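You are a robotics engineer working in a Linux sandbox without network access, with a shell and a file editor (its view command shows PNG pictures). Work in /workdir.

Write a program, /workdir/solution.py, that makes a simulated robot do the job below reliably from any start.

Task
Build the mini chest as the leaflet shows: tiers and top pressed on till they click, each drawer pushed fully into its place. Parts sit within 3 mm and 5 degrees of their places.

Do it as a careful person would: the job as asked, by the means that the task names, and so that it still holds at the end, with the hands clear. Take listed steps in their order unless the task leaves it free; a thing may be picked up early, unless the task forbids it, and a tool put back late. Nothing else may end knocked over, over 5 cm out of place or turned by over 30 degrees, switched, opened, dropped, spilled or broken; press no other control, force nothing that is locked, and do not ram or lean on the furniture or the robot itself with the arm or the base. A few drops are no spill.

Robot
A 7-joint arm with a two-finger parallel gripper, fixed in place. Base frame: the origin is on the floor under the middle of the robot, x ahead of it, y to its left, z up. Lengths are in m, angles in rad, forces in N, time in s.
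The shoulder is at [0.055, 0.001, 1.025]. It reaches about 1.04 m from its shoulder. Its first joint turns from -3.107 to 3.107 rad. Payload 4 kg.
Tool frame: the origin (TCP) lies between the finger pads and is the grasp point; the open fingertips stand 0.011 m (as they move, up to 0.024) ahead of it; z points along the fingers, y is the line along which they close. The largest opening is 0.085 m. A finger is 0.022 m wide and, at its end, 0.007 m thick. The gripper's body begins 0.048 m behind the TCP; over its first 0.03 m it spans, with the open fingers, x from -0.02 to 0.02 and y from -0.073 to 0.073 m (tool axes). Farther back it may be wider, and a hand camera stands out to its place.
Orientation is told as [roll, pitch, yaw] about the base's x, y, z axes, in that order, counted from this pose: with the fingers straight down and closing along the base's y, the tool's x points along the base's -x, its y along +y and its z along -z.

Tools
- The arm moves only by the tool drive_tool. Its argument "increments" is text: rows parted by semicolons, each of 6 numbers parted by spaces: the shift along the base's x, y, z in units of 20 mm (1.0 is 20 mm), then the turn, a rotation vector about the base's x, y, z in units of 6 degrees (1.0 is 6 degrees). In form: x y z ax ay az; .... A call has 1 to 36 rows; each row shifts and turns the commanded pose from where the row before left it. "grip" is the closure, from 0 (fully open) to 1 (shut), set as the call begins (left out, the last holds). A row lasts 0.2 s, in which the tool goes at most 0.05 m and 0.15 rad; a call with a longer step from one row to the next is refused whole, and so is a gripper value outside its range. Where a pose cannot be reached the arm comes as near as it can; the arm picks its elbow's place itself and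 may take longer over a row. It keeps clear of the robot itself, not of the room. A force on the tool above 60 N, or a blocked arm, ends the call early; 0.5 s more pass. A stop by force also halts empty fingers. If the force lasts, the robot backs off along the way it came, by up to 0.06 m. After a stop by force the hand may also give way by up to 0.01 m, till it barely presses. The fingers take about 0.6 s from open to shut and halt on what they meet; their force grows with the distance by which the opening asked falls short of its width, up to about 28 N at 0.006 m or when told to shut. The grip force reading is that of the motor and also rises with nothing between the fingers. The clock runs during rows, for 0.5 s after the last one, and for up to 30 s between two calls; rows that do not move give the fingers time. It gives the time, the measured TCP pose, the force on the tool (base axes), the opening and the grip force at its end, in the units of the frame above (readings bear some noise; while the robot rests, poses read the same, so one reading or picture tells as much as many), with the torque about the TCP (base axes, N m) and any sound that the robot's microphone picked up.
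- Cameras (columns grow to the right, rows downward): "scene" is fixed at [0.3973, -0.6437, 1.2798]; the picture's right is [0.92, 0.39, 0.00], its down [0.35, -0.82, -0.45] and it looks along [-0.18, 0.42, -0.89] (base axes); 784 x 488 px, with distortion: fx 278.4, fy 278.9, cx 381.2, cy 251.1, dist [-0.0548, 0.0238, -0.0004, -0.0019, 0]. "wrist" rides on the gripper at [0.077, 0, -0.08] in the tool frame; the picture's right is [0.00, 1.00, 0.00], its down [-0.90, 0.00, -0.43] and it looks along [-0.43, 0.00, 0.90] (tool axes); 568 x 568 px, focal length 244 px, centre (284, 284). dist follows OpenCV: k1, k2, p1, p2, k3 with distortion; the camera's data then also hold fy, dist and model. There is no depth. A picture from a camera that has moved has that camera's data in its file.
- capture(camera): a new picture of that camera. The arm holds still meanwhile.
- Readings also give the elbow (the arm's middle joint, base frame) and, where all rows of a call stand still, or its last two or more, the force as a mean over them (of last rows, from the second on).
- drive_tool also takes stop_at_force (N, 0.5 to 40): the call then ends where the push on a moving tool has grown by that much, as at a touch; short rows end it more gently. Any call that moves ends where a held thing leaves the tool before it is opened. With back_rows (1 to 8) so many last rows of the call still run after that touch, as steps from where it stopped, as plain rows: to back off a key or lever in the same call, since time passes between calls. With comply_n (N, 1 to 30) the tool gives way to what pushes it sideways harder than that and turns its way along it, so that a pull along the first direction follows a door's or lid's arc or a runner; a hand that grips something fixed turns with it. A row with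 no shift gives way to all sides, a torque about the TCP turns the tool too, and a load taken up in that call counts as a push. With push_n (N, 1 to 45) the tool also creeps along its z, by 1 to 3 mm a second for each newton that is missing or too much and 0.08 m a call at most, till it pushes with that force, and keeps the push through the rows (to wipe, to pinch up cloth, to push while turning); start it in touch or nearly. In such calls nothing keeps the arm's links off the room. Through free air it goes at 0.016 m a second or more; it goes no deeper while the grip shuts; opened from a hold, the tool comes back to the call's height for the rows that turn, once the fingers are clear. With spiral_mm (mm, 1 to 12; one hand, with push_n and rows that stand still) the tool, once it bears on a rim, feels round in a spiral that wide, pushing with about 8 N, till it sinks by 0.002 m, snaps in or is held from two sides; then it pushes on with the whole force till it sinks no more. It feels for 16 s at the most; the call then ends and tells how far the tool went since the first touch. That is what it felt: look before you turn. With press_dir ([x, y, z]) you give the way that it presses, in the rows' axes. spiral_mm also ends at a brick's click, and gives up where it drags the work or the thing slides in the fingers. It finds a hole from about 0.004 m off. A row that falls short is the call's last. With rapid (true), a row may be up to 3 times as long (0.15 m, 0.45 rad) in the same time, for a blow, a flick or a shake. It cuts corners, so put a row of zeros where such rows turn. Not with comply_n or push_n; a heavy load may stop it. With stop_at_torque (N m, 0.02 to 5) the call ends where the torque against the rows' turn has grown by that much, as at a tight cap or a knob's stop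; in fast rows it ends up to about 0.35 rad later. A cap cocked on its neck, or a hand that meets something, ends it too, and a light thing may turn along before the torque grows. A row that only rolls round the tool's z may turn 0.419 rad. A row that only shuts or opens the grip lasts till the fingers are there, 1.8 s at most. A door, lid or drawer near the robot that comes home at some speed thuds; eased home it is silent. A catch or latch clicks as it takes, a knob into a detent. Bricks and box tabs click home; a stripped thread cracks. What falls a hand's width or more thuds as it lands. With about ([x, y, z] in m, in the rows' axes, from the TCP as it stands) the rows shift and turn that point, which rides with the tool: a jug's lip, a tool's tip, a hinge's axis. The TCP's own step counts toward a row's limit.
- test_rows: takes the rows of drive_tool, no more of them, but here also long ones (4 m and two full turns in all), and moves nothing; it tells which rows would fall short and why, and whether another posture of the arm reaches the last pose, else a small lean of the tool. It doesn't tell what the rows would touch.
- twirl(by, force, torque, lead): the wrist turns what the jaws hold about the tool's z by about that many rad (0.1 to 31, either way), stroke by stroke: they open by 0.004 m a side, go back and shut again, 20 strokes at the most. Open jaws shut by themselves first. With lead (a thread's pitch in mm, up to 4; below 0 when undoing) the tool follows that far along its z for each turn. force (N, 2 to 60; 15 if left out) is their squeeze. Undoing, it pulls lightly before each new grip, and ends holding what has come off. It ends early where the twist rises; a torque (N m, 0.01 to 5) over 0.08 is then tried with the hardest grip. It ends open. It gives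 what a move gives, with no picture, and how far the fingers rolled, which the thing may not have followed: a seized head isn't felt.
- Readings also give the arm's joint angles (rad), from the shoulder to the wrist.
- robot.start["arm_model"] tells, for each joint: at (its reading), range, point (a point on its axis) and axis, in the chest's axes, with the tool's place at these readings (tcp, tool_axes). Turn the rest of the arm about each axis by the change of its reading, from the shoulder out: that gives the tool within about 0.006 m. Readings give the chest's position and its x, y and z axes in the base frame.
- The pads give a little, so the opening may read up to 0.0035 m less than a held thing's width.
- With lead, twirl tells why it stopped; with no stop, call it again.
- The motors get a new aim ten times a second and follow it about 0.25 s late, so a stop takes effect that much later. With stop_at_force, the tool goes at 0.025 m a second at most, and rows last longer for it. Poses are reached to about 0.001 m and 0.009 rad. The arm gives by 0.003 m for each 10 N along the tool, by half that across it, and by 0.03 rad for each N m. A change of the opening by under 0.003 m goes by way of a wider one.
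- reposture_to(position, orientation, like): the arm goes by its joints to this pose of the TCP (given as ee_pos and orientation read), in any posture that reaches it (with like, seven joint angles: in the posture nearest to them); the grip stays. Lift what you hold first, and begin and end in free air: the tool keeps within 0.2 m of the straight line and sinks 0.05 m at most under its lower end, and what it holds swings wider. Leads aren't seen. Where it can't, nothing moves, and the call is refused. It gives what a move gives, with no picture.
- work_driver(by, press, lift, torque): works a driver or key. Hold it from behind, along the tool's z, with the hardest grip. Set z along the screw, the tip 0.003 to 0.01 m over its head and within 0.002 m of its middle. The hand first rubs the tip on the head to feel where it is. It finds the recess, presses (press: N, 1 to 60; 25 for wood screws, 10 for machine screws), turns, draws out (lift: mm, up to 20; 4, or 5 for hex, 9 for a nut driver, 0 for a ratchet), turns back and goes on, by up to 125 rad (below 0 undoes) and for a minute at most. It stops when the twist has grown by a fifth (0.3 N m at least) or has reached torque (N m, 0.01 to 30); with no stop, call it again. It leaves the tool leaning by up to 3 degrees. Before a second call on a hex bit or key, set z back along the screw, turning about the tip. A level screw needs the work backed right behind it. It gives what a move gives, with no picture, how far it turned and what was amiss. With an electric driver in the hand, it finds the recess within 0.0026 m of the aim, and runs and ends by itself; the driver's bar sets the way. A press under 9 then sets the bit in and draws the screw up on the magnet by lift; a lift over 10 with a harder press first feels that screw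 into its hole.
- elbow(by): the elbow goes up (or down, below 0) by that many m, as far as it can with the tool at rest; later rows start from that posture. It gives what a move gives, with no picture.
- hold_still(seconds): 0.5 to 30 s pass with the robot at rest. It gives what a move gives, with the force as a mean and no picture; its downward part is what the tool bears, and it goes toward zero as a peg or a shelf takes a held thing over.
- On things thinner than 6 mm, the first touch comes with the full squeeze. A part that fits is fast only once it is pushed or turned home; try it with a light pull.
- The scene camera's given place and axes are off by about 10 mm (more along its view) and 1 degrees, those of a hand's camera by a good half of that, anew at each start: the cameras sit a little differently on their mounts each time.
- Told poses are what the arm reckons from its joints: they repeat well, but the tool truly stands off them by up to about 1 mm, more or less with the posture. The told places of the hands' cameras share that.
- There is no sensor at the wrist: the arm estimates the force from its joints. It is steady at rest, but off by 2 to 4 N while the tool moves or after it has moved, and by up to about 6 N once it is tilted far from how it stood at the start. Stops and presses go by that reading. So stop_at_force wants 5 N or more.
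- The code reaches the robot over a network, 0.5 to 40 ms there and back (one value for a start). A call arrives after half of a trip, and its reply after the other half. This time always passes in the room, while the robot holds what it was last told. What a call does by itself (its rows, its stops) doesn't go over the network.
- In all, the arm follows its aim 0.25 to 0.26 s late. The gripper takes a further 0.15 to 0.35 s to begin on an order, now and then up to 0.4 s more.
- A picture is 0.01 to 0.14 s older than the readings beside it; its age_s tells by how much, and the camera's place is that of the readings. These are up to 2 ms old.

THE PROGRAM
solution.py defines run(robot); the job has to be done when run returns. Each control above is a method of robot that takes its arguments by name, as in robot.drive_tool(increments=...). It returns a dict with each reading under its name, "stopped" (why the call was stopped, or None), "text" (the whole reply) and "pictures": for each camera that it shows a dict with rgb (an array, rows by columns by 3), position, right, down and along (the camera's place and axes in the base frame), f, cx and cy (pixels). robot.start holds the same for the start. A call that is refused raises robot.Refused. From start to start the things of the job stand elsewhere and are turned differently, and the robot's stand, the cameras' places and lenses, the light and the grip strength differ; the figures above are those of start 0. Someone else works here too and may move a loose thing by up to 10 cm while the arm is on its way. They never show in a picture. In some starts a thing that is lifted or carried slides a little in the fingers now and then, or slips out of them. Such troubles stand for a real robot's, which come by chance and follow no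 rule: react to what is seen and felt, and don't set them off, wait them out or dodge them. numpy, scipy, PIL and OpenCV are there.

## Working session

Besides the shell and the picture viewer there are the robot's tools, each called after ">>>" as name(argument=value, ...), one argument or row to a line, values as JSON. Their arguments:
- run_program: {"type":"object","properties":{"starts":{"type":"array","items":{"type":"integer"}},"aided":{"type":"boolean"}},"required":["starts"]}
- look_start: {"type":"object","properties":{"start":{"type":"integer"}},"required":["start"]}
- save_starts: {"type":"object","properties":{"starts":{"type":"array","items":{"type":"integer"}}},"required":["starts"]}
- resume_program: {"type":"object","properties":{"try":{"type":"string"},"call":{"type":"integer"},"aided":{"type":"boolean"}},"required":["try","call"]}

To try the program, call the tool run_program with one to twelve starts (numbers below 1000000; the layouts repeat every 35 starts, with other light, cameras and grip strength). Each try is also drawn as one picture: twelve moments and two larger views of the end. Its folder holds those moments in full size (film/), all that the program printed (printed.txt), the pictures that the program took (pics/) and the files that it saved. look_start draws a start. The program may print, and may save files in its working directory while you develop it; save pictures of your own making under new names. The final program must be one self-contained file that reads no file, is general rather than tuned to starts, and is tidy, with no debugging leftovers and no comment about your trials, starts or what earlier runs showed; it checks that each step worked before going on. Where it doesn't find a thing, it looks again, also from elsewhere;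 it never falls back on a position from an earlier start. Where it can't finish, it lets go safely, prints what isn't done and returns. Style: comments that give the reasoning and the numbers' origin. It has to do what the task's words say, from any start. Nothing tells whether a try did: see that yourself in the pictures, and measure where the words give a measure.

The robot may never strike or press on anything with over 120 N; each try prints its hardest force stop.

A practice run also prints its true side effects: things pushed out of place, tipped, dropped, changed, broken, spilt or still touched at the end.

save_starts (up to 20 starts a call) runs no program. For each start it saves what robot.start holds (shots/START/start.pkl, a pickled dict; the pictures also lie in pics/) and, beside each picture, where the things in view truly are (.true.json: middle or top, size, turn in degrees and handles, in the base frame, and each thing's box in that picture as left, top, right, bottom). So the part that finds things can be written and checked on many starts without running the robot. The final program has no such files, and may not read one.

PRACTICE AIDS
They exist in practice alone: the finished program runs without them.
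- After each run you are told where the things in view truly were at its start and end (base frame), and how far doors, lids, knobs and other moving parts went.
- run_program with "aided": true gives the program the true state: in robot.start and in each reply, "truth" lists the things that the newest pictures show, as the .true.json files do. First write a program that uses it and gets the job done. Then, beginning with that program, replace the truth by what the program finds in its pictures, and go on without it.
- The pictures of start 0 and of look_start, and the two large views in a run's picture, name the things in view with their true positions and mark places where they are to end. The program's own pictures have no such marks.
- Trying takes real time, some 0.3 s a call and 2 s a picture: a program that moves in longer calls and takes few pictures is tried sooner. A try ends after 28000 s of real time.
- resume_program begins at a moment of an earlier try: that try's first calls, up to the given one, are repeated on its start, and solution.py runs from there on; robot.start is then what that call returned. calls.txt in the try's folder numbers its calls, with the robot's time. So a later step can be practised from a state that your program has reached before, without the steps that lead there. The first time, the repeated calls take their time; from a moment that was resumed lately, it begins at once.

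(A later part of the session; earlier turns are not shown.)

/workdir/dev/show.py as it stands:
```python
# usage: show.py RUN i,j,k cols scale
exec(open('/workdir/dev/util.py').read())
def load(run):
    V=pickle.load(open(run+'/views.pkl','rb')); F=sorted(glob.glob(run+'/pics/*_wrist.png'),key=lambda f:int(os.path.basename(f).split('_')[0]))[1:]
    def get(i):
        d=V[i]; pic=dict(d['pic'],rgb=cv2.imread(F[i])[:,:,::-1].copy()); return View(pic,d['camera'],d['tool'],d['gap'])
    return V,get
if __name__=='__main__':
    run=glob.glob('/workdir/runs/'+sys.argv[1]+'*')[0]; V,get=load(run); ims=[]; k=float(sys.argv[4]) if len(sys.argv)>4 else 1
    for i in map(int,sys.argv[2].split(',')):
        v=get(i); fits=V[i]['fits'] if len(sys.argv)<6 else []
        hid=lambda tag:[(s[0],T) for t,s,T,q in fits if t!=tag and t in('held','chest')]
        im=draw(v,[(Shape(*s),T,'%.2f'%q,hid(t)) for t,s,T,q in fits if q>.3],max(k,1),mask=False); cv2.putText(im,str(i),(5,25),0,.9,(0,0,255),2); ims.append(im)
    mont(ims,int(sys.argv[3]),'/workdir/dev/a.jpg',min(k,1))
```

>>> run_program(
  starts=[99,105,107,110,112,113,114,115,116,117,118,119],
)

```text
start 99: the program ran to its end; ended at 526 s after 334 calls; force stops 0; side effects: none; picture: runs/043_start99/film.png
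truly, at the start (base frame, m): little yellow drawer middle [0.379, -0.705, 0.743], turned 144.0 degrees; little white drawer middle [0.56, -0.109, 0.744], turned 129.0 degrees; little orange drawer middle [0.7, -0.12, 0.744], turned -45.0 degrees; little yellow drawer middle [0.643, -0.025, 0.744], turned 101.0 degrees; little white drawer middle [0.113, -0.55, 0.742], turned -87.0 degrees; little orange drawer middle [0.255, -0.594, 0.744], turned 135.0 degrees; purple drawer tier middle [0.308, -0.38, 0.752], turned -88.0 degrees; teal drawer tier middle [0.814, -0.214, 0.752], turned -38.0 degrees; pink drawer tier middle [0.418, -0.518, 0.752], turned -132.0 degrees; trinket top middle [0.651, -0.304, 0.738], turned -45.0 degrees; blue project board middle [0.485, -0.364, 0.729], turned -135.0 degrees; drawer plinth middle [0.527, -0.406, 0.739], turned -135.0 degrees
truly, at the end (base frame, m): little yellow drawer middle [0.501, -0.423, 0.801], turned -135.0 degrees; little white drawer middle [0.501, -0.423, 0.761], turned -135.0 degrees; little orange drawer middle [0.544, -0.38, 0.801], turned -135.0 degrees; little yellow drawer middle [0.543, -0.381, 0.761], turned -135.0 degrees; little white drawer middle [0.544, -0.38, 0.842], turned -135.0 degrees; little orange drawer middle [0.501, -0.423, 0.842], turned -135.0 degrees; purple drawer tier middle [0.527, -0.407, 0.766], turned -135.0 degrees; teal drawer tier middle [0.527, -0.407, 0.806], turned -135.0 degrees; pink drawer tier middle [0.527, -0.407, 0.846], turned -135.0 degrees; trinket top middle [0.527, -0.407, 0.872], turned 45.0 degrees; blue project board middle [0.485, -0.364, 0.729], turned -135.0 degrees; drawer plinth middle [0.527, -0.407, 0.739], turned -135.0 degrees; mini chest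 leaflet middle [0.671, -0.567, 0.853], turned -134.0 degrees
left drawer of row 3: the white drawer does not show where it was
The chest is built.
joints 4 0

start 105: the program ran to its end; ended at 481 s after 307 calls; force stops 0; side effects: none; picture: runs/043_start105/film.png
truly, at the start (base frame, m): little yellow drawer middle [0.238, -0.79, 0.744], turned -52.0 degrees; little white drawer middle [0.353, -0.395, 0.744], turned -57.0 degrees; little orange drawer middle [0.59, -0.248, 0.744], turned -25.0 degrees; little yellow drawer middle [0.488, -0.172, 0.744], turned 70.0 degrees; little white drawer middle [-0.005, -0.667, 0.741], turned -90.0 degrees; little orange drawer middle [0.102, -0.634, 0.744], turned -136.0 degrees; purple drawer tier middle [0.164, -0.526, 0.752], turned -132.0 degrees; teal drawer tier middle [0.719, -0.38, 0.75], turned -86.0 degrees; pink drawer tier middle [0.31, -0.645, 0.752], turned -135.0 degrees; trinket top middle [0.545, -0.41, 0.738], turned -45.0 degrees
truly, at the end (base frame, m): little yellow drawer middle [0.395, -0.53, 0.801], turned -135.0 degrees; little white drawer middle [0.395, -0.53, 0.761], turned -135.0 degrees; little orange drawer middle [0.437, -0.487, 0.801], turned -135.0 degrees; little yellow drawer middle [0.437, -0.487, 0.761], turned -135.0 degrees; little white drawer middle [0.438, -0.487, 0.842], turned -135.0 degrees; little orange drawer middle [0.394, -0.53, 0.842], turned -135.0 degrees; purple drawer tier middle [0.421, -0.513, 0.766], turned -135.0 degrees; teal drawer tier middle [0.421, -0.513, 0.806], turned -135.0 degrees; pink drawer tier middle [0.421, -0.513, 0.846], turned -135.0 degrees; trinket top middle [0.421, -0.513, 0.872], turned 45.0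 degrees; blue project board middle [0.379, -0.47, 0.729], turned -135.0 degrees; drawer plinth middle [0.421, -0.513, 0.739], turned -135.0 degrees; mini chest leaflet middle [0.56, -0.682, 0.853], turned -137.0 degrees
The chest is built.
joints 4 0

start 107: the program ran to its end; ended at 484 s after 309 calls; force stops 0; side effects: none; picture: runs/043_start107/film.png
truly, at the start (base frame, m): little yellow drawer middle [0.286, -0.821, 0.74], turned 20.0 degrees; little white drawer middle [0.507, -0.226, 0.744], turned -146.0 degrees; little orange drawer middle [0.68, -0.201, 0.744], turned -24.0 degrees; little yellow drawer middle [0.608, -0.077, 0.743], turned 137.0 degrees; little white drawer middle [0.254, -0.64, 0.744], turned 123.0 degrees; little orange drawer middle [0.425, -0.62, 0.744], turned 145.0 degrees; purple drawer tier middle [0.279, -0.474, 0.752], turned -32.0 degrees; teal drawer tier middle [0.766, -0.28, 0.752], turned -135.0 degrees; pink drawer tier middle [0.423, -0.324, 0.752], turned -157.0 degrees; trinket top middle [0.651, -0.375, 0.738], turned -45.0 degrees; blue project board middle [0.485, -0.435, 0.729], turned -135.0 degrees; drawer plinth middle [0.527, -0.477, 0.739], turned -135.0 degrees
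truly, at the end (base frame, m): little yellow drawer middle [0.501, -0.494, 0.801], turned -135.0 degrees; little white drawer middle [0.544, -0.451, 0.842], turned -136.0 degrees; little orange drawer middle [0.545, -0.451, 0.801], turned -135.0 degrees; little yellow drawer middle [0.544, -0.451, 0.761], turned -135.0 degrees; little white drawer middle [0.501, -0.494, 0.761], turned -135.0 degrees; little orange drawer middle [0.501, -0.494, 0.842], turned -136.0 degrees; purple drawer tier middle [0.528, -0.478, 0.766], turned -135.0 degrees; teal drawer tier middle [0.528, -0.478, 0.806], turned -135.0 degrees; pink drawer tier middle [0.528, -0.478, 0.846], turned -136.0 degrees; trinket top middle [0.528, -0.478, 0.872], turned 45.0 degrees; blue project board middle [0.485, -0.435, 0.729], turned -135.0 degrees; drawer plinth middle [0.528, -0.478, 0.739], turned -135.0 degrees; mini chest leaflet middle [0.678, -0.634, 0.853], turned -136.0 degrees
The chest is built.
joints 4 0

start 110: the program ran to its end; ended at 522 s after 312 calls; force stops 0; side effects: none; picture: runs/043_start110/film.png
truly, at the start (base frame, m): little yellow drawer middle [0.18, -0.712, 0.744], turned 47.0 degrees; little white drawer middle [0.434, -0.125, 0.744], turned -21.0 degrees; little orange drawer middle [0.558, -0.084, 0.744], turned 48.0 degrees; little yellow drawer middle [0.288, -0.287, 0.744], turned 63.0 degrees; little white drawer middle [0.043, -0.466, 0.744], turned -145.0 degrees; little orange drawer middle [0.015, -0.587, 0.742], turned -133.0 degrees; purple drawer tier middle [0.187, -0.407, 0.752], turned 62.0 degrees; teal drawer tier middle [0.598, -0.212, 0.752], turned 41.0 degrees; pink drawer tier middle [0.232, -0.59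, 0.752], turned 122.0 degrees; trinket top middle [0.509, -0.304, 0.738], turned -45.0 degrees; blue project board middle [0.343, -0.364, 0.729], turned -135.0 degrees; drawer plinth middle [0.385, -0.407, 0.739], turned -135.0 degrees
truly, at the end (base frame, m): little yellow drawer middle [0.359, -0.424, 0.801], turned -135.0 degrees; little white drawer middle [0.402, -0.381, 0.842], turned -135.0 degrees; little orange drawer middle [0.402, -0.381, 0.801], turned -135.0 degrees; little yellow drawer middle [0.402, -0.381, 0.761], turned -135.0 degrees; little white drawer middle [0.36, -0.424, 0.761], turned -135.0 degrees; little orange drawer middle [0.359, -0.424, 0.842], turned -135.0 degrees; purple drawer tier middle [0.386, -0.407, 0.766], turned -135.0 degrees; teal drawer tier middle [0.386, -0.407, 0.806], turned -135.0 degrees; pink drawer tier middle [0.386, -0.407, 0.846], turned -135.0 degrees; trinket top middle [0.386, -0.407, 0.872], turned 45.0 degrees; blue project board middle [0.343, -0.364, 0.729], turned -135.0 degrees; drawer plinth middle [0.386, -0.407, 0.739], turned -135.0 degrees; mini chest leaflet middle [0.553, -0.544, 0.853], turned -134.0 degrees
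The chest is built.
joints 4 0

start 112: the program ran to its end; ended at 518 s after 309 calls; force stops 0; side effects: none; picture: runs/043_start112/film.png
truly, at the start (base frame, m): little yellow drawer middle [0.138, -0.729, 0.744], turned 136.0 degrees; little white drawer middle [0.334, -0.187, 0.744], turned -164.0 degrees; little orange drawer middle [0.51, -0.17, 0.744], turned -53.0 degrees; little yellow drawer middle [0.422, -0.086, 0.744], turned -80.0 degrees; little white drawer middle [0.239, -0.347, 0.744], turned -48.0 degrees; little orange drawer middle [0.136, -0.334, 0.743], turned 141.0 degrees; purple drawer tier middle [0.076, -0.486, 0.752], turned -37.0 degrees; teal drawer tier middle [0.66, -0.321, 0.749], turned -100.0 degrees; pink drawer tier middle [0.231, -0.55, 0.752], turned 54.0 degrees; trinket top middle [0.474, -0.339, 0.738], turned -45.0 degrees; drawer plinth middle [0.35, -0.442, 0.739], turned -135.0 degrees; blue project board middle [0.308, -0.399, 0.729], turned -135.0 degrees
truly, at the end (base frame, m): little yellow drawer middle [0.367, -0.416, 0.761], turned -135.0 degrees; little white drawer middle [0.367, -0.416, 0.842], turned -135.0 degrees; little orange drawer middle [0.367, -0.416, 0.801], turned -135.0 degrees; little yellow drawer middle [0.324, -0.459, 0.801], turned -135.0 degrees; little white drawer middle [0.324, -0.459, 0.761], turned -135.0 degrees; little orange drawer middle [0.324, -0.459, 0.842], turned -135.0 degrees; purple drawer tier middle [0.351, -0.443, 0.766], turned -135.0 degrees; teal drawer tier middle [0.351, -0.443, 0.806], turned -135.0 degrees; pink drawer tier middle [0.351, -0.443, 0.846], turned -135.0 degrees; trinket top middle [0.351, -0.443, 0.872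], turned 45.0 degrees; blue project board middle [0.308, -0.399, 0.729], turned -135.0 degrees; drawer plinth middle [0.351, -0.443, 0.739], turned -135.0 degrees; mini chest leaflet middle [0.491, -0.603, 0.853], turned -134.0 degrees
The chest is built.
joints 4 0

start 113: the program ran to its end; ended at 501 s after 301 calls; force stops 0; side effects: none; picture: runs/043_start113/film.png
truly, at the start (base frame, m): little yellow drawer middle [0.17, -0.42, 0.744], turned -161.0 degrees; little white drawer middle [0.404, -0.241, 0.744], turned 57.0 degrees; little orange drawer middle [0.594, -0.156, 0.744], turned -45.0 degrees; little yellow drawer middle [0.486, -0.104, 0.744], turned -90.0 degrees; little white drawer middle [0.059, -0.531, 0.744], turned 59.0 degrees; little orange drawer middle [0.287, -0.772, 0.74], turned 33.0 degrees; purple drawer tier middle [0.3, -0.319, 0.752], turned -36.0 degrees; teal drawer tier middle [0.673, -0.252, 0.752], turned -7.0 degrees; pink drawer tier middle [0.109, -0.676, 0.752], turned 33.0 degrees; trinket top middle [0.545, -0.339, 0.738], turned -45.0 degrees; blue project board middle [0.378, -0.399, 0.729], turned -135.0 degrees; drawer plinth middle [0.421, -0.442, 0.739], turned -135.0 degrees
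truly, at the end (base frame, m): little yellow drawer middle [0.395, -0.459, 0.801], turned -135.0 degrees; little white drawer middle [0.438, -0.415, 0.842], turned -135.0 degrees; little orange drawer middle [0.438, -0.416, 0.801], turned -134.0 degrees; little yellow drawer middle [0.438, -0.416, 0.761], turned -135.0 degrees; little white drawer middle [0.396, -0.458, 0.761], turned -135.0 degrees; little orange drawer middle [0.395, -0.459, 0.842], turned -135.0 degrees; purple drawer tier middle [0.422, -0.442, 0.766], turned -135.0 degrees; teal drawer tier middle [0.422, -0.442, 0.806], turned -135.0 degrees; pink drawer tier middle [0.422, -0.442, 0.846], turned -135.0 degrees; trinket top middle [0.422, -0.442, 0.872], turned 45.0 degrees; blue project board middle [0.378, -0.399, 0.729], turned -135.0 degrees; drawer plinth middle [0.422, -0.442, 0.739], turned -135.0 degrees; mini chest leaflet middle [0.572, -0.616, 0.853], turned -134.0 degrees
solution.py:1609: RuntimeWarning: Mean of empty slice.
  return Edges(view, self.bench.built, T, self.before_chest(view), 3).nearest(1.5)[1].mean()
  ret = ret.dtype.type(ret / rcount)
The chest is built.
joints 4 0

start 114: the program ran to its end; ended at 529 s after 333 calls; force stops 0; side effects: none; picture: runs/043_start114/film.png
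truly, at the start (base frame, m): little yellow drawer middle [0.272, -0.807, 0.744], turned 163.0 degrees; little white drawer middle [0.453, -0.262, 0.744], turned -127.0 degrees; little orange drawer middle [0.377, -0.392, 0.744], turned -1.0 degrees; little yellow drawer middle [0.526, -0.159, 0.744], turned -45.0 degrees; little white drawer middle [-0.007, -0.651, 0.742], turned -75.0 degrees; little orange drawer middle [0.087, -0.742, 0.742], turned -106.0 degrees; purple drawer tier middle [0.185, -0.536, 0.752], turned -27.0 degrees; teal drawer tier middle [0.622, -0.264, 0.752], turned -32.0 degrees; pink drawer tier middle [0.31, -0.645, 0.752], turned -135.0 degrees; trinket top middle [0.542, -0.38, 0.738], turned -45.0 degrees; blue project board middle [0.378, -0.47, 0.729], turned -135.0 degrees; drawer plinth middle [0.421, -0.513, 0.739], turned -135.0 degrees; mini chest leaflet middle [0.575, -0.669, 0.853], turned -133.0 degrees
truly, at the end (base frame, m): little yellow drawer middle [0.395, -0.529, 0.801], turned -135.0 degrees; little white drawer middle [0.395, -0.529, 0.761], turned -135.0 degrees; little orange drawer middle [0.438, -0.486, 0.801], turned -135.0 degrees; little yellow drawer middle [0.438, -0.486, 0.761], turned -135.0 degrees; little white drawer middle [0.438, -0.487, 0.842], turned -135.0 degrees; little orange drawer middle [0.396, -0.529, 0.842], turned -135.0 degrees; purple drawer tier middle [0.422, -0.513, 0.766], turned -135.0 degrees; teal drawer tier middle [0.422, -0.513, 0.806], turned -135.0 degrees; pink drawer tier middle [0.422, -0.513, 0.846], turned -135.0 degrees; trinket top middle [0.422, -0.513, 0.872], turned 45.0 degrees; blue project board middle [0.378, -0.47, 0.729], turned -135.0 degrees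; drawer plinth middle [0.422, -0.513, 0.739], turned -135.0 degrees; mini chest leaflet middle [0.575, -0.669, 0.853], turned -133.0 degrees
The chest is built.
joints 4 0

start 115: the program ran to its end; ended at 470 s after 301 calls; force stops 0; side effects: none; picture: runs/043_start115/film.png
truly, at the start (base frame, m): little yellow drawer middle [0.353, -0.774, 0.74], turned -12.0 degrees; little white drawer middle [0.494, -0.184, 0.744], turned 101.0 degrees; little orange drawer middle [0.664, -0.156, 0.744], turned -45.0 degrees; little yellow drawer middle [0.597, -0.089, 0.744], turned -45.0 degrees; little white drawer middle [0.112, -0.57, 0.744], turned -31.0 degrees; little orange drawer middle [0.157, -0.682, 0.741], turned -58.0 degrees; purple drawer tier middle [0.221, -0.461, 0.752], turned 132.0 degrees; teal drawer tier middle [0.73, -0.245, 0.752], turned -135.0 degrees; pink drawer tier middle [0.334, -0.573, 0.752], turned -163.0 degrees; trinket top middle [0.615, -0.339, 0.738], turned -45.0 degrees; blue project board middle [0.449, -0.4, 0.729], turned -135.0 degrees; drawer plinth middle [0.491, -0.442, 0.739], turned -135.0 degrees
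truly, at the end (base frame, m): little yellow drawer middle [0.466, -0.459, 0.801], turned -135.0 degrees; little white drawer middle [0.466, -0.459, 0.761], turned -135.0 degrees; little orange drawer middle [0.508, -0.416, 0.801], turned -135.0 degrees; little yellow drawer middle [0.509, -0.416, 0.761], turned -135.0 degrees; little white drawer middle [0.509, -0.416, 0.842], turned -135.0 degrees; little orange drawer middle [0.466, -0.459, 0.842], turned -135.0 degrees; purple drawer tier middle [0.492, -0.443, 0.766], turned -135.0 degrees; teal drawer tier middle [0.492, -0.443, 0.806], turned -135.0 degrees; pink drawer tier middle [0.492, -0.443, 0.846], turned -135.0 degrees; trinket top middle [0.492, -0.443, 0.872], turned 45.0 degrees; blue project board middle [0.449, -0.4, 0.729], turned -135.0 degrees; drawer plinth middle [0.492, -0.443, 0.739], turned -135.0 degrees; mini chest leaflet middle [0.636, -0.63, 0.853], turned -136.0 degrees
The chest is built.
joints 4 0

start 116: the program ran to its end; ended at 476 s after 278 calls; force stops 0; side effects: none; picture: runs/043_start116/film.png
truly, at the start (base frame, m): little yellow drawer middle [0.653, -0.471, 0.741], turned 54.0 degrees; little white drawer middle [0.41, 0.023, 0.744], turned 148.0 degrees; little orange drawer middle [0.489, 0.237, 0.744], turned 155.0 degrees; little yellow drawer middle [0.332, 0.238, 0.743], turned -2.0 degrees; little white drawer middle [0.362, -0.439, 0.744], turned 37.0 degrees; little orange drawer middle [0.51, -0.385, 0.744], turned 11.0 degrees; purple drawer tier middle [0.405, -0.196, 0.752], turned 21.0 degrees; teal drawer tier middle [0.68, 0.251, 0.75], turned -6.0 degrees; pink drawer tier middle [0.575, -0.237, 0.752],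 turned -90.0 degrees; trinket top middle [0.575, 0.095, 0.738], turned 0.0 degrees; drawer plinth middle [0.56, -0.065, 0.739], turned -90.0 degrees; blue project board middle [0.5, -0.065, 0.729], turned -90.0 degrees; mini chest leaflet middle [0.791, -0.082, 0.853], turned -92.0 degrees
truly, at the end (base frame, m): little yellow drawer middle [0.653, -0.471, 0.741], turned 54.0 degrees; little white drawer middle [0.554, -0.096, 0.761], turned -90.0 degrees; little orange drawer middle [0.489, 0.237, 0.744], turned 155.0 degrees; little yellow drawer middle [0.554, -0.035, 0.761], turned -90.0 degrees; little white drawer middle [0.362, -0.439, 0.744], turned 37.0 degrees; little orange drawer middle [0.51, -0.385, 0.744], turned 10.0 degrees; purple drawer tier middle [0.561, -0.066, 0.766], turned -90.0 degrees; teal drawer tier middle [0.561, -0.066, 0.806], turned -90.0 degrees; pink drawer tier middle [0.561, -0.066, 0.846], turned -90.0 degrees; trinket top middle [0.561, -0.066, 0.872], turned -90.0 degrees; blue project board middle [0.5, -0.065, 0.729], turned -90.0 degrees; drawer plinth middle [0.561, -0.066, 0.739], turned -90.0 degrees; mini chest leaflet middle [0.791, -0.082, 0.853], turned -92.0 degrees
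left drawer of row 1: the yellow drawer lies otherwise than it seemed
right drawer of row 1: the arm finds no way there
right drawer of row 1: the arm finds no way there
right drawer of row 1: the arm finds no way there
right drawer of row 1: the arm finds no way there
right drawer of row 1: the arm finds no way there
right drawer of row 1: the arm finds no way there
right drawer of row 1: the arm finds no way there
right drawer of row 1: the arm finds no way there
right drawer of row 1: the arm finds no way there
right drawer of row 1: the arm finds no way there
right drawer of row 1: the arm finds no way there
right drawer of row 1: the arm finds no way there
Not done: right drawer of row 1, left drawer of row 2, right drawer of row 2, left drawer of row 3, right drawer of row 3, last check
joints 4 0

start 117: the program ran to its end; ended at 455 s after 286 calls; force stops 0; side effects: none; picture: runs/043_start117/film.png
truly, at the start (base frame, m): little yellow drawer middle [0.319, -0.674, 0.744], turned -44.0 degrees; little white drawer middle [0.522, -0.09, 0.744], turned -117.0 degrees; little orange drawer middle [0.664, -0.085, 0.744], turned -45.0 degrees; little yellow drawer middle [0.581, 0.007, 0.744], turned 172.0 degrees; little white drawer middle [0.092, -0.486, 0.744], turned 107.0 degrees; little orange drawer middle [0.148, -0.6, 0.741], turned 179.0 degrees; purple drawer tier middle [0.292, -0.347, 0.752], turned 95.0 degrees; teal drawer tier middle [0.786, -0.181, 0.752], turned 136.0 degrees; pink drawer tier middle [0.381, -0.503, 0.752], turned -135.0 degrees; trinket top middle [0.588, -0.256, 0.738], turned -27.0 degrees
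truly, at the end (base frame, m): little yellow drawer middle [0.466, -0.388, 0.801], turned -135.0 degrees; little white drawer middle [0.508, -0.345, 0.842], turned -135.0 degrees; little orange drawer middle [0.508, -0.346, 0.801], turned -135.0 degrees; little yellow drawer middle [0.508, -0.346, 0.761], turned -135.0 degrees; little white drawer middle [0.465, -0.389, 0.761], turned -135.0 degrees; little orange drawer middle [0.466, -0.388, 0.842], turned -135.0 degrees; purple drawer tier middle [0.492, -0.372, 0.766], turned -135.0 degrees; teal drawer tier middle [0.492, -0.372, 0.806], turned -135.0 degrees; pink drawer tier middle [0.492, -0.372, 0.846], turned -135.0 degrees; trinket top middle [0.492, -0.372, 0.872], turned 45.0 degrees; blue project board middle [0.449, -0.329, 0.729], turned -135.0 degrees; drawer plinth middle [0.492, -0.372, 0.739], turned -135.0 degrees; mini chest leaflet middle [0.638, -0.55, 0.853], turned -132.0 degrees
The chest is built.
joints 4 0

start 118: the program ran to its end; ended at 633 s after 394 calls; force stops 0; side effects: none; picture: runs/043_start118/film.png
truly, at the start (base frame, m): little yellow drawer middle [0.316, -0.736, 0.744], turned -32.0 degrees; little white drawer middle [0.576, -0.169, 0.744], turned -162.0 degrees; little orange drawer middle [0.656, -0.287, 0.744], turned -161.0 degrees; little yellow drawer middle [0.673, -0.1, 0.744], turned -38.0 degrees; little white drawer middle [0.118, -0.57, 0.741], turned 114.0 degrees; little orange drawer middle [0.255, -0.594, 0.744], turned 135.0 degrees; purple drawer tier middle [0.32, -0.406, 0.752], turned 7.0 degrees; teal drawer tier middle [0.822, -0.207, 0.752], turned 135.0 degrees; pink drawer tier middle [0.416, -0.539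, 0.752], turned -135.0 degrees; trinket top middle [0.449, -0.283, 0.738], turned -159.0 degrees; blue project board middle [0.485, -0.364, 0.729], turned -135.0 degrees; drawer plinth middle [0.527, -0.406, 0.739], turned -135.0 degrees
truly, at the end (base frame, m): little yellow drawer middle [0.501, -0.423, 0.801], turned -135.0 degrees; little white drawer middle [0.545, -0.38, 0.842], turned -135.0 degrees; little orange drawer middle [0.544, -0.38, 0.801], turned -135.0 degrees; little yellow drawer middle [0.544, -0.38, 0.761], turned -135.0 degrees; little white drawer middle [0.502, -0.423, 0.761], turned -135.0 degrees; little orange drawer middle [0.502, -0.423, 0.842], turned -135.0 degrees; purple drawer tier middle [0.528, -0.407, 0.766], turned -135.0 degrees; teal drawer tier middle [0.528, -0.407, 0.806], turned -135.0 degrees; pink drawer tier middle [0.528, -0.407, 0.846], turned -135.0 degrees; trinket top middle [0.528, -0.407, 0.872], turned 45.0 degrees; blue project board middle [0.485, -0.364, 0.729], turned -135.0 degrees; drawer plinth middle [0.528, -0.407, 0.739], turned -135.0 degrees; mini chest leaflet middle [0.66, -0.58, 0.853], turned -135.0 degrees
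truly, parts that move: digital clock snooze button slides from 0 (shut) to 2 (open) mm: -0 at the start, -0 to -0 on the way, -0 at the end; white chest top drawer slides from 0 (shut) to 300 (open) mm: 0 at the start, 0 to 0 on the way, 0 at the end; hand vacuum power button slides from 0 (shut) to 2 (open) mm: -0 at the start, -0 to -0 on the way, -0 at the end
purple tier: the purple tier lies otherwise than it seemed
pink tier: the pink tier slipped out of the fingers
left drawer of row 1: the yellow drawer slipped out of the fingers
left drawer of row 2: the orange drawer slipped out of the fingers
right drawer of row 2: the yellow drawer does not sit in the fingers as it was taken
right drawer of row 3: the orange drawer lies otherwise than it seemed
The chest is built.
joints 4 0

start 119: the program ran to its end; ended at 540 s after 353 calls; force stops 0; side effects: none; picture: runs/043_start119/film.png
truly, at the start (base frame, m): little yellow drawer middle [0.061, -0.701, 0.735], turned -113.0 degrees; little white drawer middle [0.464, -0.348, 0.744], turned -177.0 degrees; little orange drawer middle [0.664, -0.226, 0.744], turned -45.0 degrees; little yellow drawer middle [0.595, -0.127, 0.744], turned 13.0 degrees; little white drawer middle [0.188, -0.552, 0.744], turned -151.0 degrees; little orange drawer middle [0.223, -0.798, 0.742], turned -160.0 degrees; purple drawer tier middle [0.308, -0.467, 0.752], turned -108.0 degrees; teal drawer tier middle [0.731, -0.316, 0.752], turned -135.0 degrees; pink drawer tier middle [0.389, -0.631, 0.752], turned -25.0 degrees; trinket top middle [0.615, -0.41, 0.738], turned -45.0 degrees; blue project board middle [0.449, -0.47, 0.729], turned -135.0 degrees; drawer plinth middle [0.492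, -0.512, 0.739], turned -135.0 degrees
truly, at the end (base frame, m): little yellow drawer middle [0.508, -0.487, 0.761], turned -135.0 degrees; little white drawer middle [0.465, -0.53, 0.761], turned -135.0 degrees; little orange drawer middle [0.508, -0.487, 0.801], turned -135.0 degrees; little yellow drawer middle [0.465, -0.53, 0.801], turned -135.0 degrees; little white drawer middle [0.509, -0.487, 0.842], turned -135.0 degrees; little orange drawer middle [0.466, -0.529, 0.842], turned -135.0 degrees; purple drawer tier middle [0.492, -0.513, 0.766], turned -135.0 degrees; teal drawer tier middle [0.492, -0.513, 0.806], turned -135.0 degrees; pink drawer tier middle [0.492, -0.513, 0.846], turned -135.0 degrees; trinket top middle [0.492, -0.513, 0.872], turned 45.0 degrees; blue project board middle [0.449, -0.47, 0.729], turned -135.0 degrees; drawer plinth middle [0.492, -0.513, 0.739], turned -135.0 degrees; mini chest leaflet middle [0.658, -0.646, 0.853], turned -135.0 degrees
teal tier: the teal tier lies otherwise than it seemed
top: the white top slipped out of the fingers
right drawer of row 2: the yellow drawer does not sit in the fingers as it was taken
right drawer of row 2: the yellow drawer slipped out of the fingers
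The chest is built.
joints 4 0
```

```bash
cd /workdir; n=$(grep -n 'STEP right drawer of row 1' runs/043_start116/log.txt | cut -d: -f1); sed -n "$n,+130p" runs/043_start116/log.txt | grep -v ' meas ' | cut -c1-200; tail -5 runs/043_start116/log.txt; echo; grep -B8 -A3 'TILT' runs/043_start113/log.txt | grep -E 'TILT|chest q|held' | cut -c1-160
```

```text
 302.9 STEP right drawer of row 1 cpu 33 wall 492
 304.9   move 1 {'rest': 0} at [  -1.1 -100.   350.2] err [-0.7 -0.2  0.2] F [-0.3  1.5 -0.9] gap 0.0848 q [-1.7 -2.7 -1.  -0.2]   2.0s
 306.0   move 1 {} at [-10.  -78.9 349.9] err [ 0.2 -0.4 -0.1] F [-0.1  1.6 -1.7] gap 0.0848 q [-1.8 -2.6 -0.8 -0.3]   1.1s
 319.1 REPOSTURE True [-0.239, -0.065, -0.094, 1.957, -0.023, 0.724, 0.021] None 1
 319.1   test True 1.1s
 319.1   test True 0.2s
 319.1 TAKE white drawer (-180.3 -59.4 0.4 | -0.0 -0.0 -149.9) grip w 54 lean 22.5 final True
 323.6   move 17 {'opening': 0.085, 'rest': 2} at [-199.   -28.    85.1] err [ 0.  -1.   0.5] F [ 0.   0.6 -0.4] gap 0.0848 q [-0.1  0.2  1.4  0.1]   3.7s
 323.6 view 28
 325.2   move 1 {'opening': 0.067, 'rest': 3} at [-206.7  -13.6   72. ] err [ 0.7 -0.6 -0.1] F [ 1.3  0.1 -0.1] gap 0.0668 q [-0.1  0.2  1.4  0.1]   1.4s
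 327.7   move 1 {'stop_at_force': 9} at [-198.8  -28.2   30.1] err [-0.1 -0.3 -0.4] F [0.1 0.9 0.3] gap 0.0668 q [-0.1  0.2  1.3  0.1]   2.1s
 329.5   move 1 {'opening': 0, 'rest': 3} at [-198.4  -28.1   30.7] err [ 0.4 -0.1  0.4] F [ 0.4  0.7 -0.5] gap 0.054 q [-0.1  0.2  1.3  0.1]   2.7s
 329.5   test True 0.6s
 340.5   move 33 {'opening': None, 'rest': 2} at [  28.3 -139.5   68.6] err [-0.9 -0.  -0.2] F [ 0.1  2.1 -0.6] gap 0.054 q [ 0.4 -2.1  0.4 -0.7]   16.2s
 342.1   move 1 {'stop_at_force': 9} at [  28.9 -139.2   49.1] err [-0.3  0.3  0.3] F [-1.   1.3 -0.4] gap 0.054 q [ 0.5 -2.2  0.5 -0.6]   2.2s
 342.1 view 29
 342.1     held q 0.77 vis 0.82 (0.2 -0.5 0.4 | 0.1 -0.1 -0.2) in chest (29.8 -102.2 19.0 | 0.3 -0.2 0.4) 0.77 0.85
 342.1     chest q 0.48 vis 0.14 (0.1 0.5 1.2 | -0.0 -0.0 -0.7)
 342.1   test True 0.4s
 343.3   move 1 {'step': 0.01} at [  28.9 -132.8   48.3] err [0.2 0.5 0. ] F [-1.1  0.1 -0.7] gap 0.054 q [ 0.4 -2.2  0.5 -0.6]   1.2s
 344.2   move 1 {'step': 0.01} at [  28.2 -130.3   48.3] err [-0.6 -0.   0. ] F [-0.7  0.6 -0.9] gap 0.054 q [ 0.4 -2.2  0.5 -0.6]   1.1s
 345.1   move 1 {'step': 0.01} at [  28.7 -127.4   48.1] err [-0.1 -0.1 -0.2] F [-1.2 -0.1 -0.6] gap 0.054 q [ 0.4 -2.2  0.4 -0.7]   1.2s
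 346.9   move 1 {'stop_at_force': 6, 'step': 0.002} at [  28.9 -118.9   48.2] err [-0.  -0.6 -0.1] F [-1.3  0.8 -0.8] gap 0.054 q [ 0.4 -2.2  0.4 -0.7]   2.5s
 346.9 view 30
 346.9     TILT 0.50
 349.8   move 1 {'stop_at_force': 9, 'step': 0.005} at [ 30.3 -74.4  48.3] err [ 0.9 -0.1  0.1] F [-1.3  0.1 -0.9] gap 0.054 q [ 0.3 -2.   0.3 -0.9]   4.2s
 351.5   move 1 {'opening': 0.067, 'rest': 3} at [ 30.2 -74.3  48.3] err [0.3 0.  0. ] F [-1.   0.8 -0.8] gap 0.0668 q [ 0.3 -2.   0.3 -0.9]   2.3s
 352.8   move 1 {'step': 0.015} at [  28.8 -117.6   54.1] err [-0.2  0.5  0. ] F [-0.2  1.  -0.3] gap 0.0668 q [ 0.4 -2.1  0.4 -0.7]   1.3s
 354.8   move 1 {'opening': 0, 'rest': 3} at [  28.8 -117.6   53.9] err [-0.1  0.2 -0.2] F [-0.1  0.6 -0.2] gap 0.0 q [ 0.4 -2.1  0.4 -0.7]   1.8s
 357.1   move 1 {'stop_at_force': 9, 'step': 0.005} at [ 30.1 -77.8  54.1] err [0.6 0.3 0.1] F [ 0.2  1.3 -0.3] gap 0.0 q [ 0.3 -2.   0.3 -0.9]   4.7s
 358.6   move 1 {'stop_at_force': 6, 'step': 0.0015} at [ 29.9 -73.7  53.9] err [ 0.4 -1.1 -0.1] F [ 0.8 -0.9  0. ] gap 0.0 q [ 0.3 -2.   0.3 -0.9]   4.0s
 359.9   move 1 {'step': 0.01} at [ 29.2 -93.7  54.4] err [-0.5 -0.   0.5] F [ 0.3  1.6 -0.9] gap 0.0 q [ 0.3 -2.1  0.3 -0.8]   2.1s
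 359.9   test True 0.2s
 364.0   move 5 {'opening': 0.085, 'rest': 2} at [ -1.  -99.2 200.9] err [ 0.1  0.2 -0.4] F [ 0.6  1.7 -0.9] gap 0.0848 q [ 0.8 -0.6  0.5 -2.4]   3.9s
 364.0 view 31
 364.0     chest q 0.50 vis 0.95 (1.1 0.5 1.0 | -0.1 -0.1 -0.2)
 364.0 OUT white drawer inf fill 0.55
 364.0   test False 0.7s
 364.0   test False 1.3s
 364.0 PRINT right drawer of row 1: the arm finds no way there
 364.0   test True 2.4s
 366.5   move 5 {'opening': 0.085, 'rest': 2} at [ -0.2 -98.7 200.8] err [-0.5  0.6 -0.3] F [-0.1  1.5 -0.8] gap 0.0848 q [ 0.8 -0.6  0.5 -2.3]   1.8s
 366.5 view 32
 366.5     chest q 0.49 vis 0.95 (0.9 0.3 1.1 | -0.1 -0.1 -0.1)
 366.5 OUT white drawer inf fill 0.56
 366.5   test False 0.8s
 366.5   test False 1.4s
 366.5 PRINT right drawer of row 1: the arm finds no way there
 366.5   test True 0.2s
 369.0   move 5 {'opening': 0.085, 'rest': 2} at [  0.3 -99.1 201.7] err [-0.   0.3  0.5] F [ 0.   1.4 -1.4] gap 0.0853 q [ 0.8 -0.6  0.5 -2.3]   1.7s
 369.0 view 33
 369.0     chest q 0.50 vis 0.96 (0.7 0.6 0.9 | -0.1 -0.1 0.0)
 369.0 OUT white drawer inf fill 0.54
 369.0   test False 0.8s
 369.0   test False 1.5s
 369.0 PRINT right drawer of row 1: the arm finds no way there
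 369.0   test True 0.3s
 376.7   move 31 {'opening': 0.085, 'rest': 2} at [-297.3 -150.6  220.4] err [-0.2 -1.   0.4] F [ 0.2  2.4 -0.4] gap 0.0848 q [ 0.1 -0.   1.  -0.5]   6.8s
 376.7 view 34
 376.7   test True 1.1s
 383.9   move 25 {'opening': 0.085, 'rest': 2} at [391.8  -0.2 220.8] err [ 0.6 -0.8  0.8] F [ 1.1  0.8 -0.6] gap 0.0853 q [ 0.3 -0.2  1.7  0.8]   5.2s
 383.9 view 35
 383.9   test True 1.2s
 392.6   move 31 {'opening': 0.085, 'rest': 2} at [   0.4 -100.1  202.4] err [ 0.  -1.   1.4] F [0.8 1.5 0.2] gap 0.0848 q [ 1.  -0.7  0.5 -2.3]   6.5s
 392.6 view 36
 392.6     chest q 0.50 vis 0.96 (0.8 0.5 1.1 | -0.1 -0.1 -0.3)
 392.6 OUT white drawer inf fill 0.57
 392.6   test False 0.9s
 392.6   test False 1.5s
 392.6 PRINT right drawer of row 1: the arm finds no way there
 392.6   test True 0.2s
 395.1   move 5 {'opening': 0.085, 'rest': 2} at [   0.6 -100.   201.5] err [ 0.5 -0.7  0.3] F [0.4 1.3 0.1] gap 0.0848 q [ 1.  -0.7  0.5 -2.3]   1.6s
 395.1 view 37
 395.1     chest q 0.47 vis 0.95 (1.1 0.4 1.1 | -0.1 -0.1 0.0)
 395.1 OUT white drawer inf fill 0.61
 395.1   test False 0.9s
 395.1   test False 1.5s
 395.1 PRINT right drawer of row 1: the arm finds no way there
 395.1   test True 0.2s
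 397.7   move 5 {'opening': 0.085, 'rest': 2} at [  0.6 -99.9 201.6] err [-0.1 -0.6  0.4] F [0.2 1.2 0.2] gap 0.0848 q [ 1.  -0.7  0.5 -2.3]   1.7s
 397.7 view 38
 397.7     chest q 0.54 vis 0.95 (1.2 0.5 1.0 | -0.1 -0.1 -0.1)
 397.7 OUT white drawer inf fill 0.62
 397.7   test False 0.8s
 397.7   test False 1.4s
 397.7 PRINT right drawer of row 1: the arm finds no way there
 397.7   test True 0.2s
 400.2   move 5 {'opening': 0.085, 'rest': 2} at [  0.6 -99.6 201.5] err [ 0.  -0.4  0.4] F [ 0.2  1.1 -0.2] gap 0.0848 q [ 1.  -0.7  0.5 -2.3]   1.7s
 400.2 view 39
 400.2     chest q 0.50 vis 0.95 (0.8 0.4 0.9 | -0.1 -0.0 -0.2)
 400.2 OUT white drawer inf fill 0.54
 400.2   test False 0.8s
 400.2   test False 1.4s
 400.2 PRINT right drawer of row 1: the arm finds no way there
 400.2   test True 0.2s
 408.0   move 31 {'opening': 0.085, 'rest': 2} at [-296.5 -150.9  220.2] err [ 0.6 -0.7  0.2] F [ 0.8  0.7 -0.9] gap 0.0848 q [ 0.2 -0.1  1.  -0.5]   6.4s
 408.0 view 40
 408.0   test True 1.6s
 415.1   move 25 {'opening': 0.085, 'rest': 2} at [390.4  -0.5 220.6] err [-0.8 -1.1  0.6] F [-0.5  1.  -0.3] gap 0.0848 q [ 0.3 -0.3  1.6  0.8]   5.4s
 415.1 view 41
 415.1   test True 1.2s
 423.9   move 31 {'opening': 0.085, 'rest': 2} at [  -1.1 -100.7  201.9] err [-1.3 -1.4  0.8] F [-0.3  1.7 -0.9] gap 0.0848 q [ 1.1 -0.8  0.6 -2.2]   6.3s
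 471.7 PRINT right drawer of row 1: the arm finds no way there
 476.2   move 1 {'stop_at_force': 9} at [  -2.1 -101.   282.2] err [-0.7 -0.5  0.6] F [-0.7  2.  -2.4] gap 0.0853 q [ 0.3 -0.1  0.7 -2.8]   3.1s
 476.2 PRINT Not done: right drawer of row 1, left drawer of row 2, right drawer of row 2, left drawer of row 3, right drawer of row 3, last check
 476.2 JOINTS 4 0
 476.2 END cpu 48 wall 733

 228.8     held q 0.72 vis 0.75 (-0.2 0.2 0.9 | -0.1 -0.3 0.4) in chest (-30.2 -103.2 18.2 | -0.2 -0.1 0.5) 0.72 0.77
 228.8     chest q 0.71 vis 0.07 (-0.2 -1.1 0.5 | -0.4 -0.1 -0.0)
 233.7     TILT 0.25
 282.0     held q 0.73 vis 0.75 (-0.2 -0.2 0.7 | -0.4 -0.2 0.4) in chest (30.7 -103.7 18.5 | -0.5 -0.3 -0.0) 0.73 0.79
 282.0     chest q 0.58 vis 0.08 (-0.4 0.4 0.4 | -0.3 -0.0 -0.1)
 286.9     TILT 0.25
 320.2     held q 0.70 vis 0.59 (0.3 0.1 0.5 | -0.6 -0.2 -0.3) in chest (-30.2 -103.2 58.3 | -0.4 -0.1 -0.4) 0.70 0.75
 320.2     chest q 0.00 vis 0.00 (-0.6 0.2 0.0 | -0.4 0.1 0.1)
 325.0     TILT 0.50
 355.2     held q 0.68 vis 0.57 (0.1 0.3 0.2 | -0.0 0.5 -0.3) in chest (30.4 -102.1 58.2 | 0.0 0.4 -0.5) 0.68 0.74
 355.2     chest q 0.00 vis 0.00 (-0.8 0.0 0.1 | -0.4 0.1 -0.1)
 360.0     TILT 0.25
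 399.1     held q 0.69 vis 0.59 (0.3 0.1 -0.3 | -0.3 0.0 -0.4) in chest (-31.4 -102.9 97.4 | -0.2 0.1 -0.5) 0.69 0.73
 399.1     chest q 0.00 vis 0.00 (-0.3 -0.2 0.1 | -0.5 0.1 -0.1)
 404.0     TILT 0.25
 472.4     held q 0.70 vis 0.59 (0.2 0.2 -0.1 | -0.7 -0.3 -0.2) in chest (30.6 -102.8 98.2 | -0.7 -0.3 -0.4) 0.70 0.76
 472.4     chest q 0.00 vis 0.00 (-0.5 0.4 0.3 | -0.3 0.0 0.1)
 477.2     TILT 0.00
```

```bash
cd /workdir; export OMP_NUM_THREADS=1; python dev/show.py 043_start116 31,27 2 1.4 raw; cp dev/a.jpg dev/b.jpg; python dev/show.py 043_start113 $(grep -B1 TILT runs/043_start113/log.txt | grep view | awk '{print $3}' | paste -sd,) 3 1 raw
```

```text
(no output)
```

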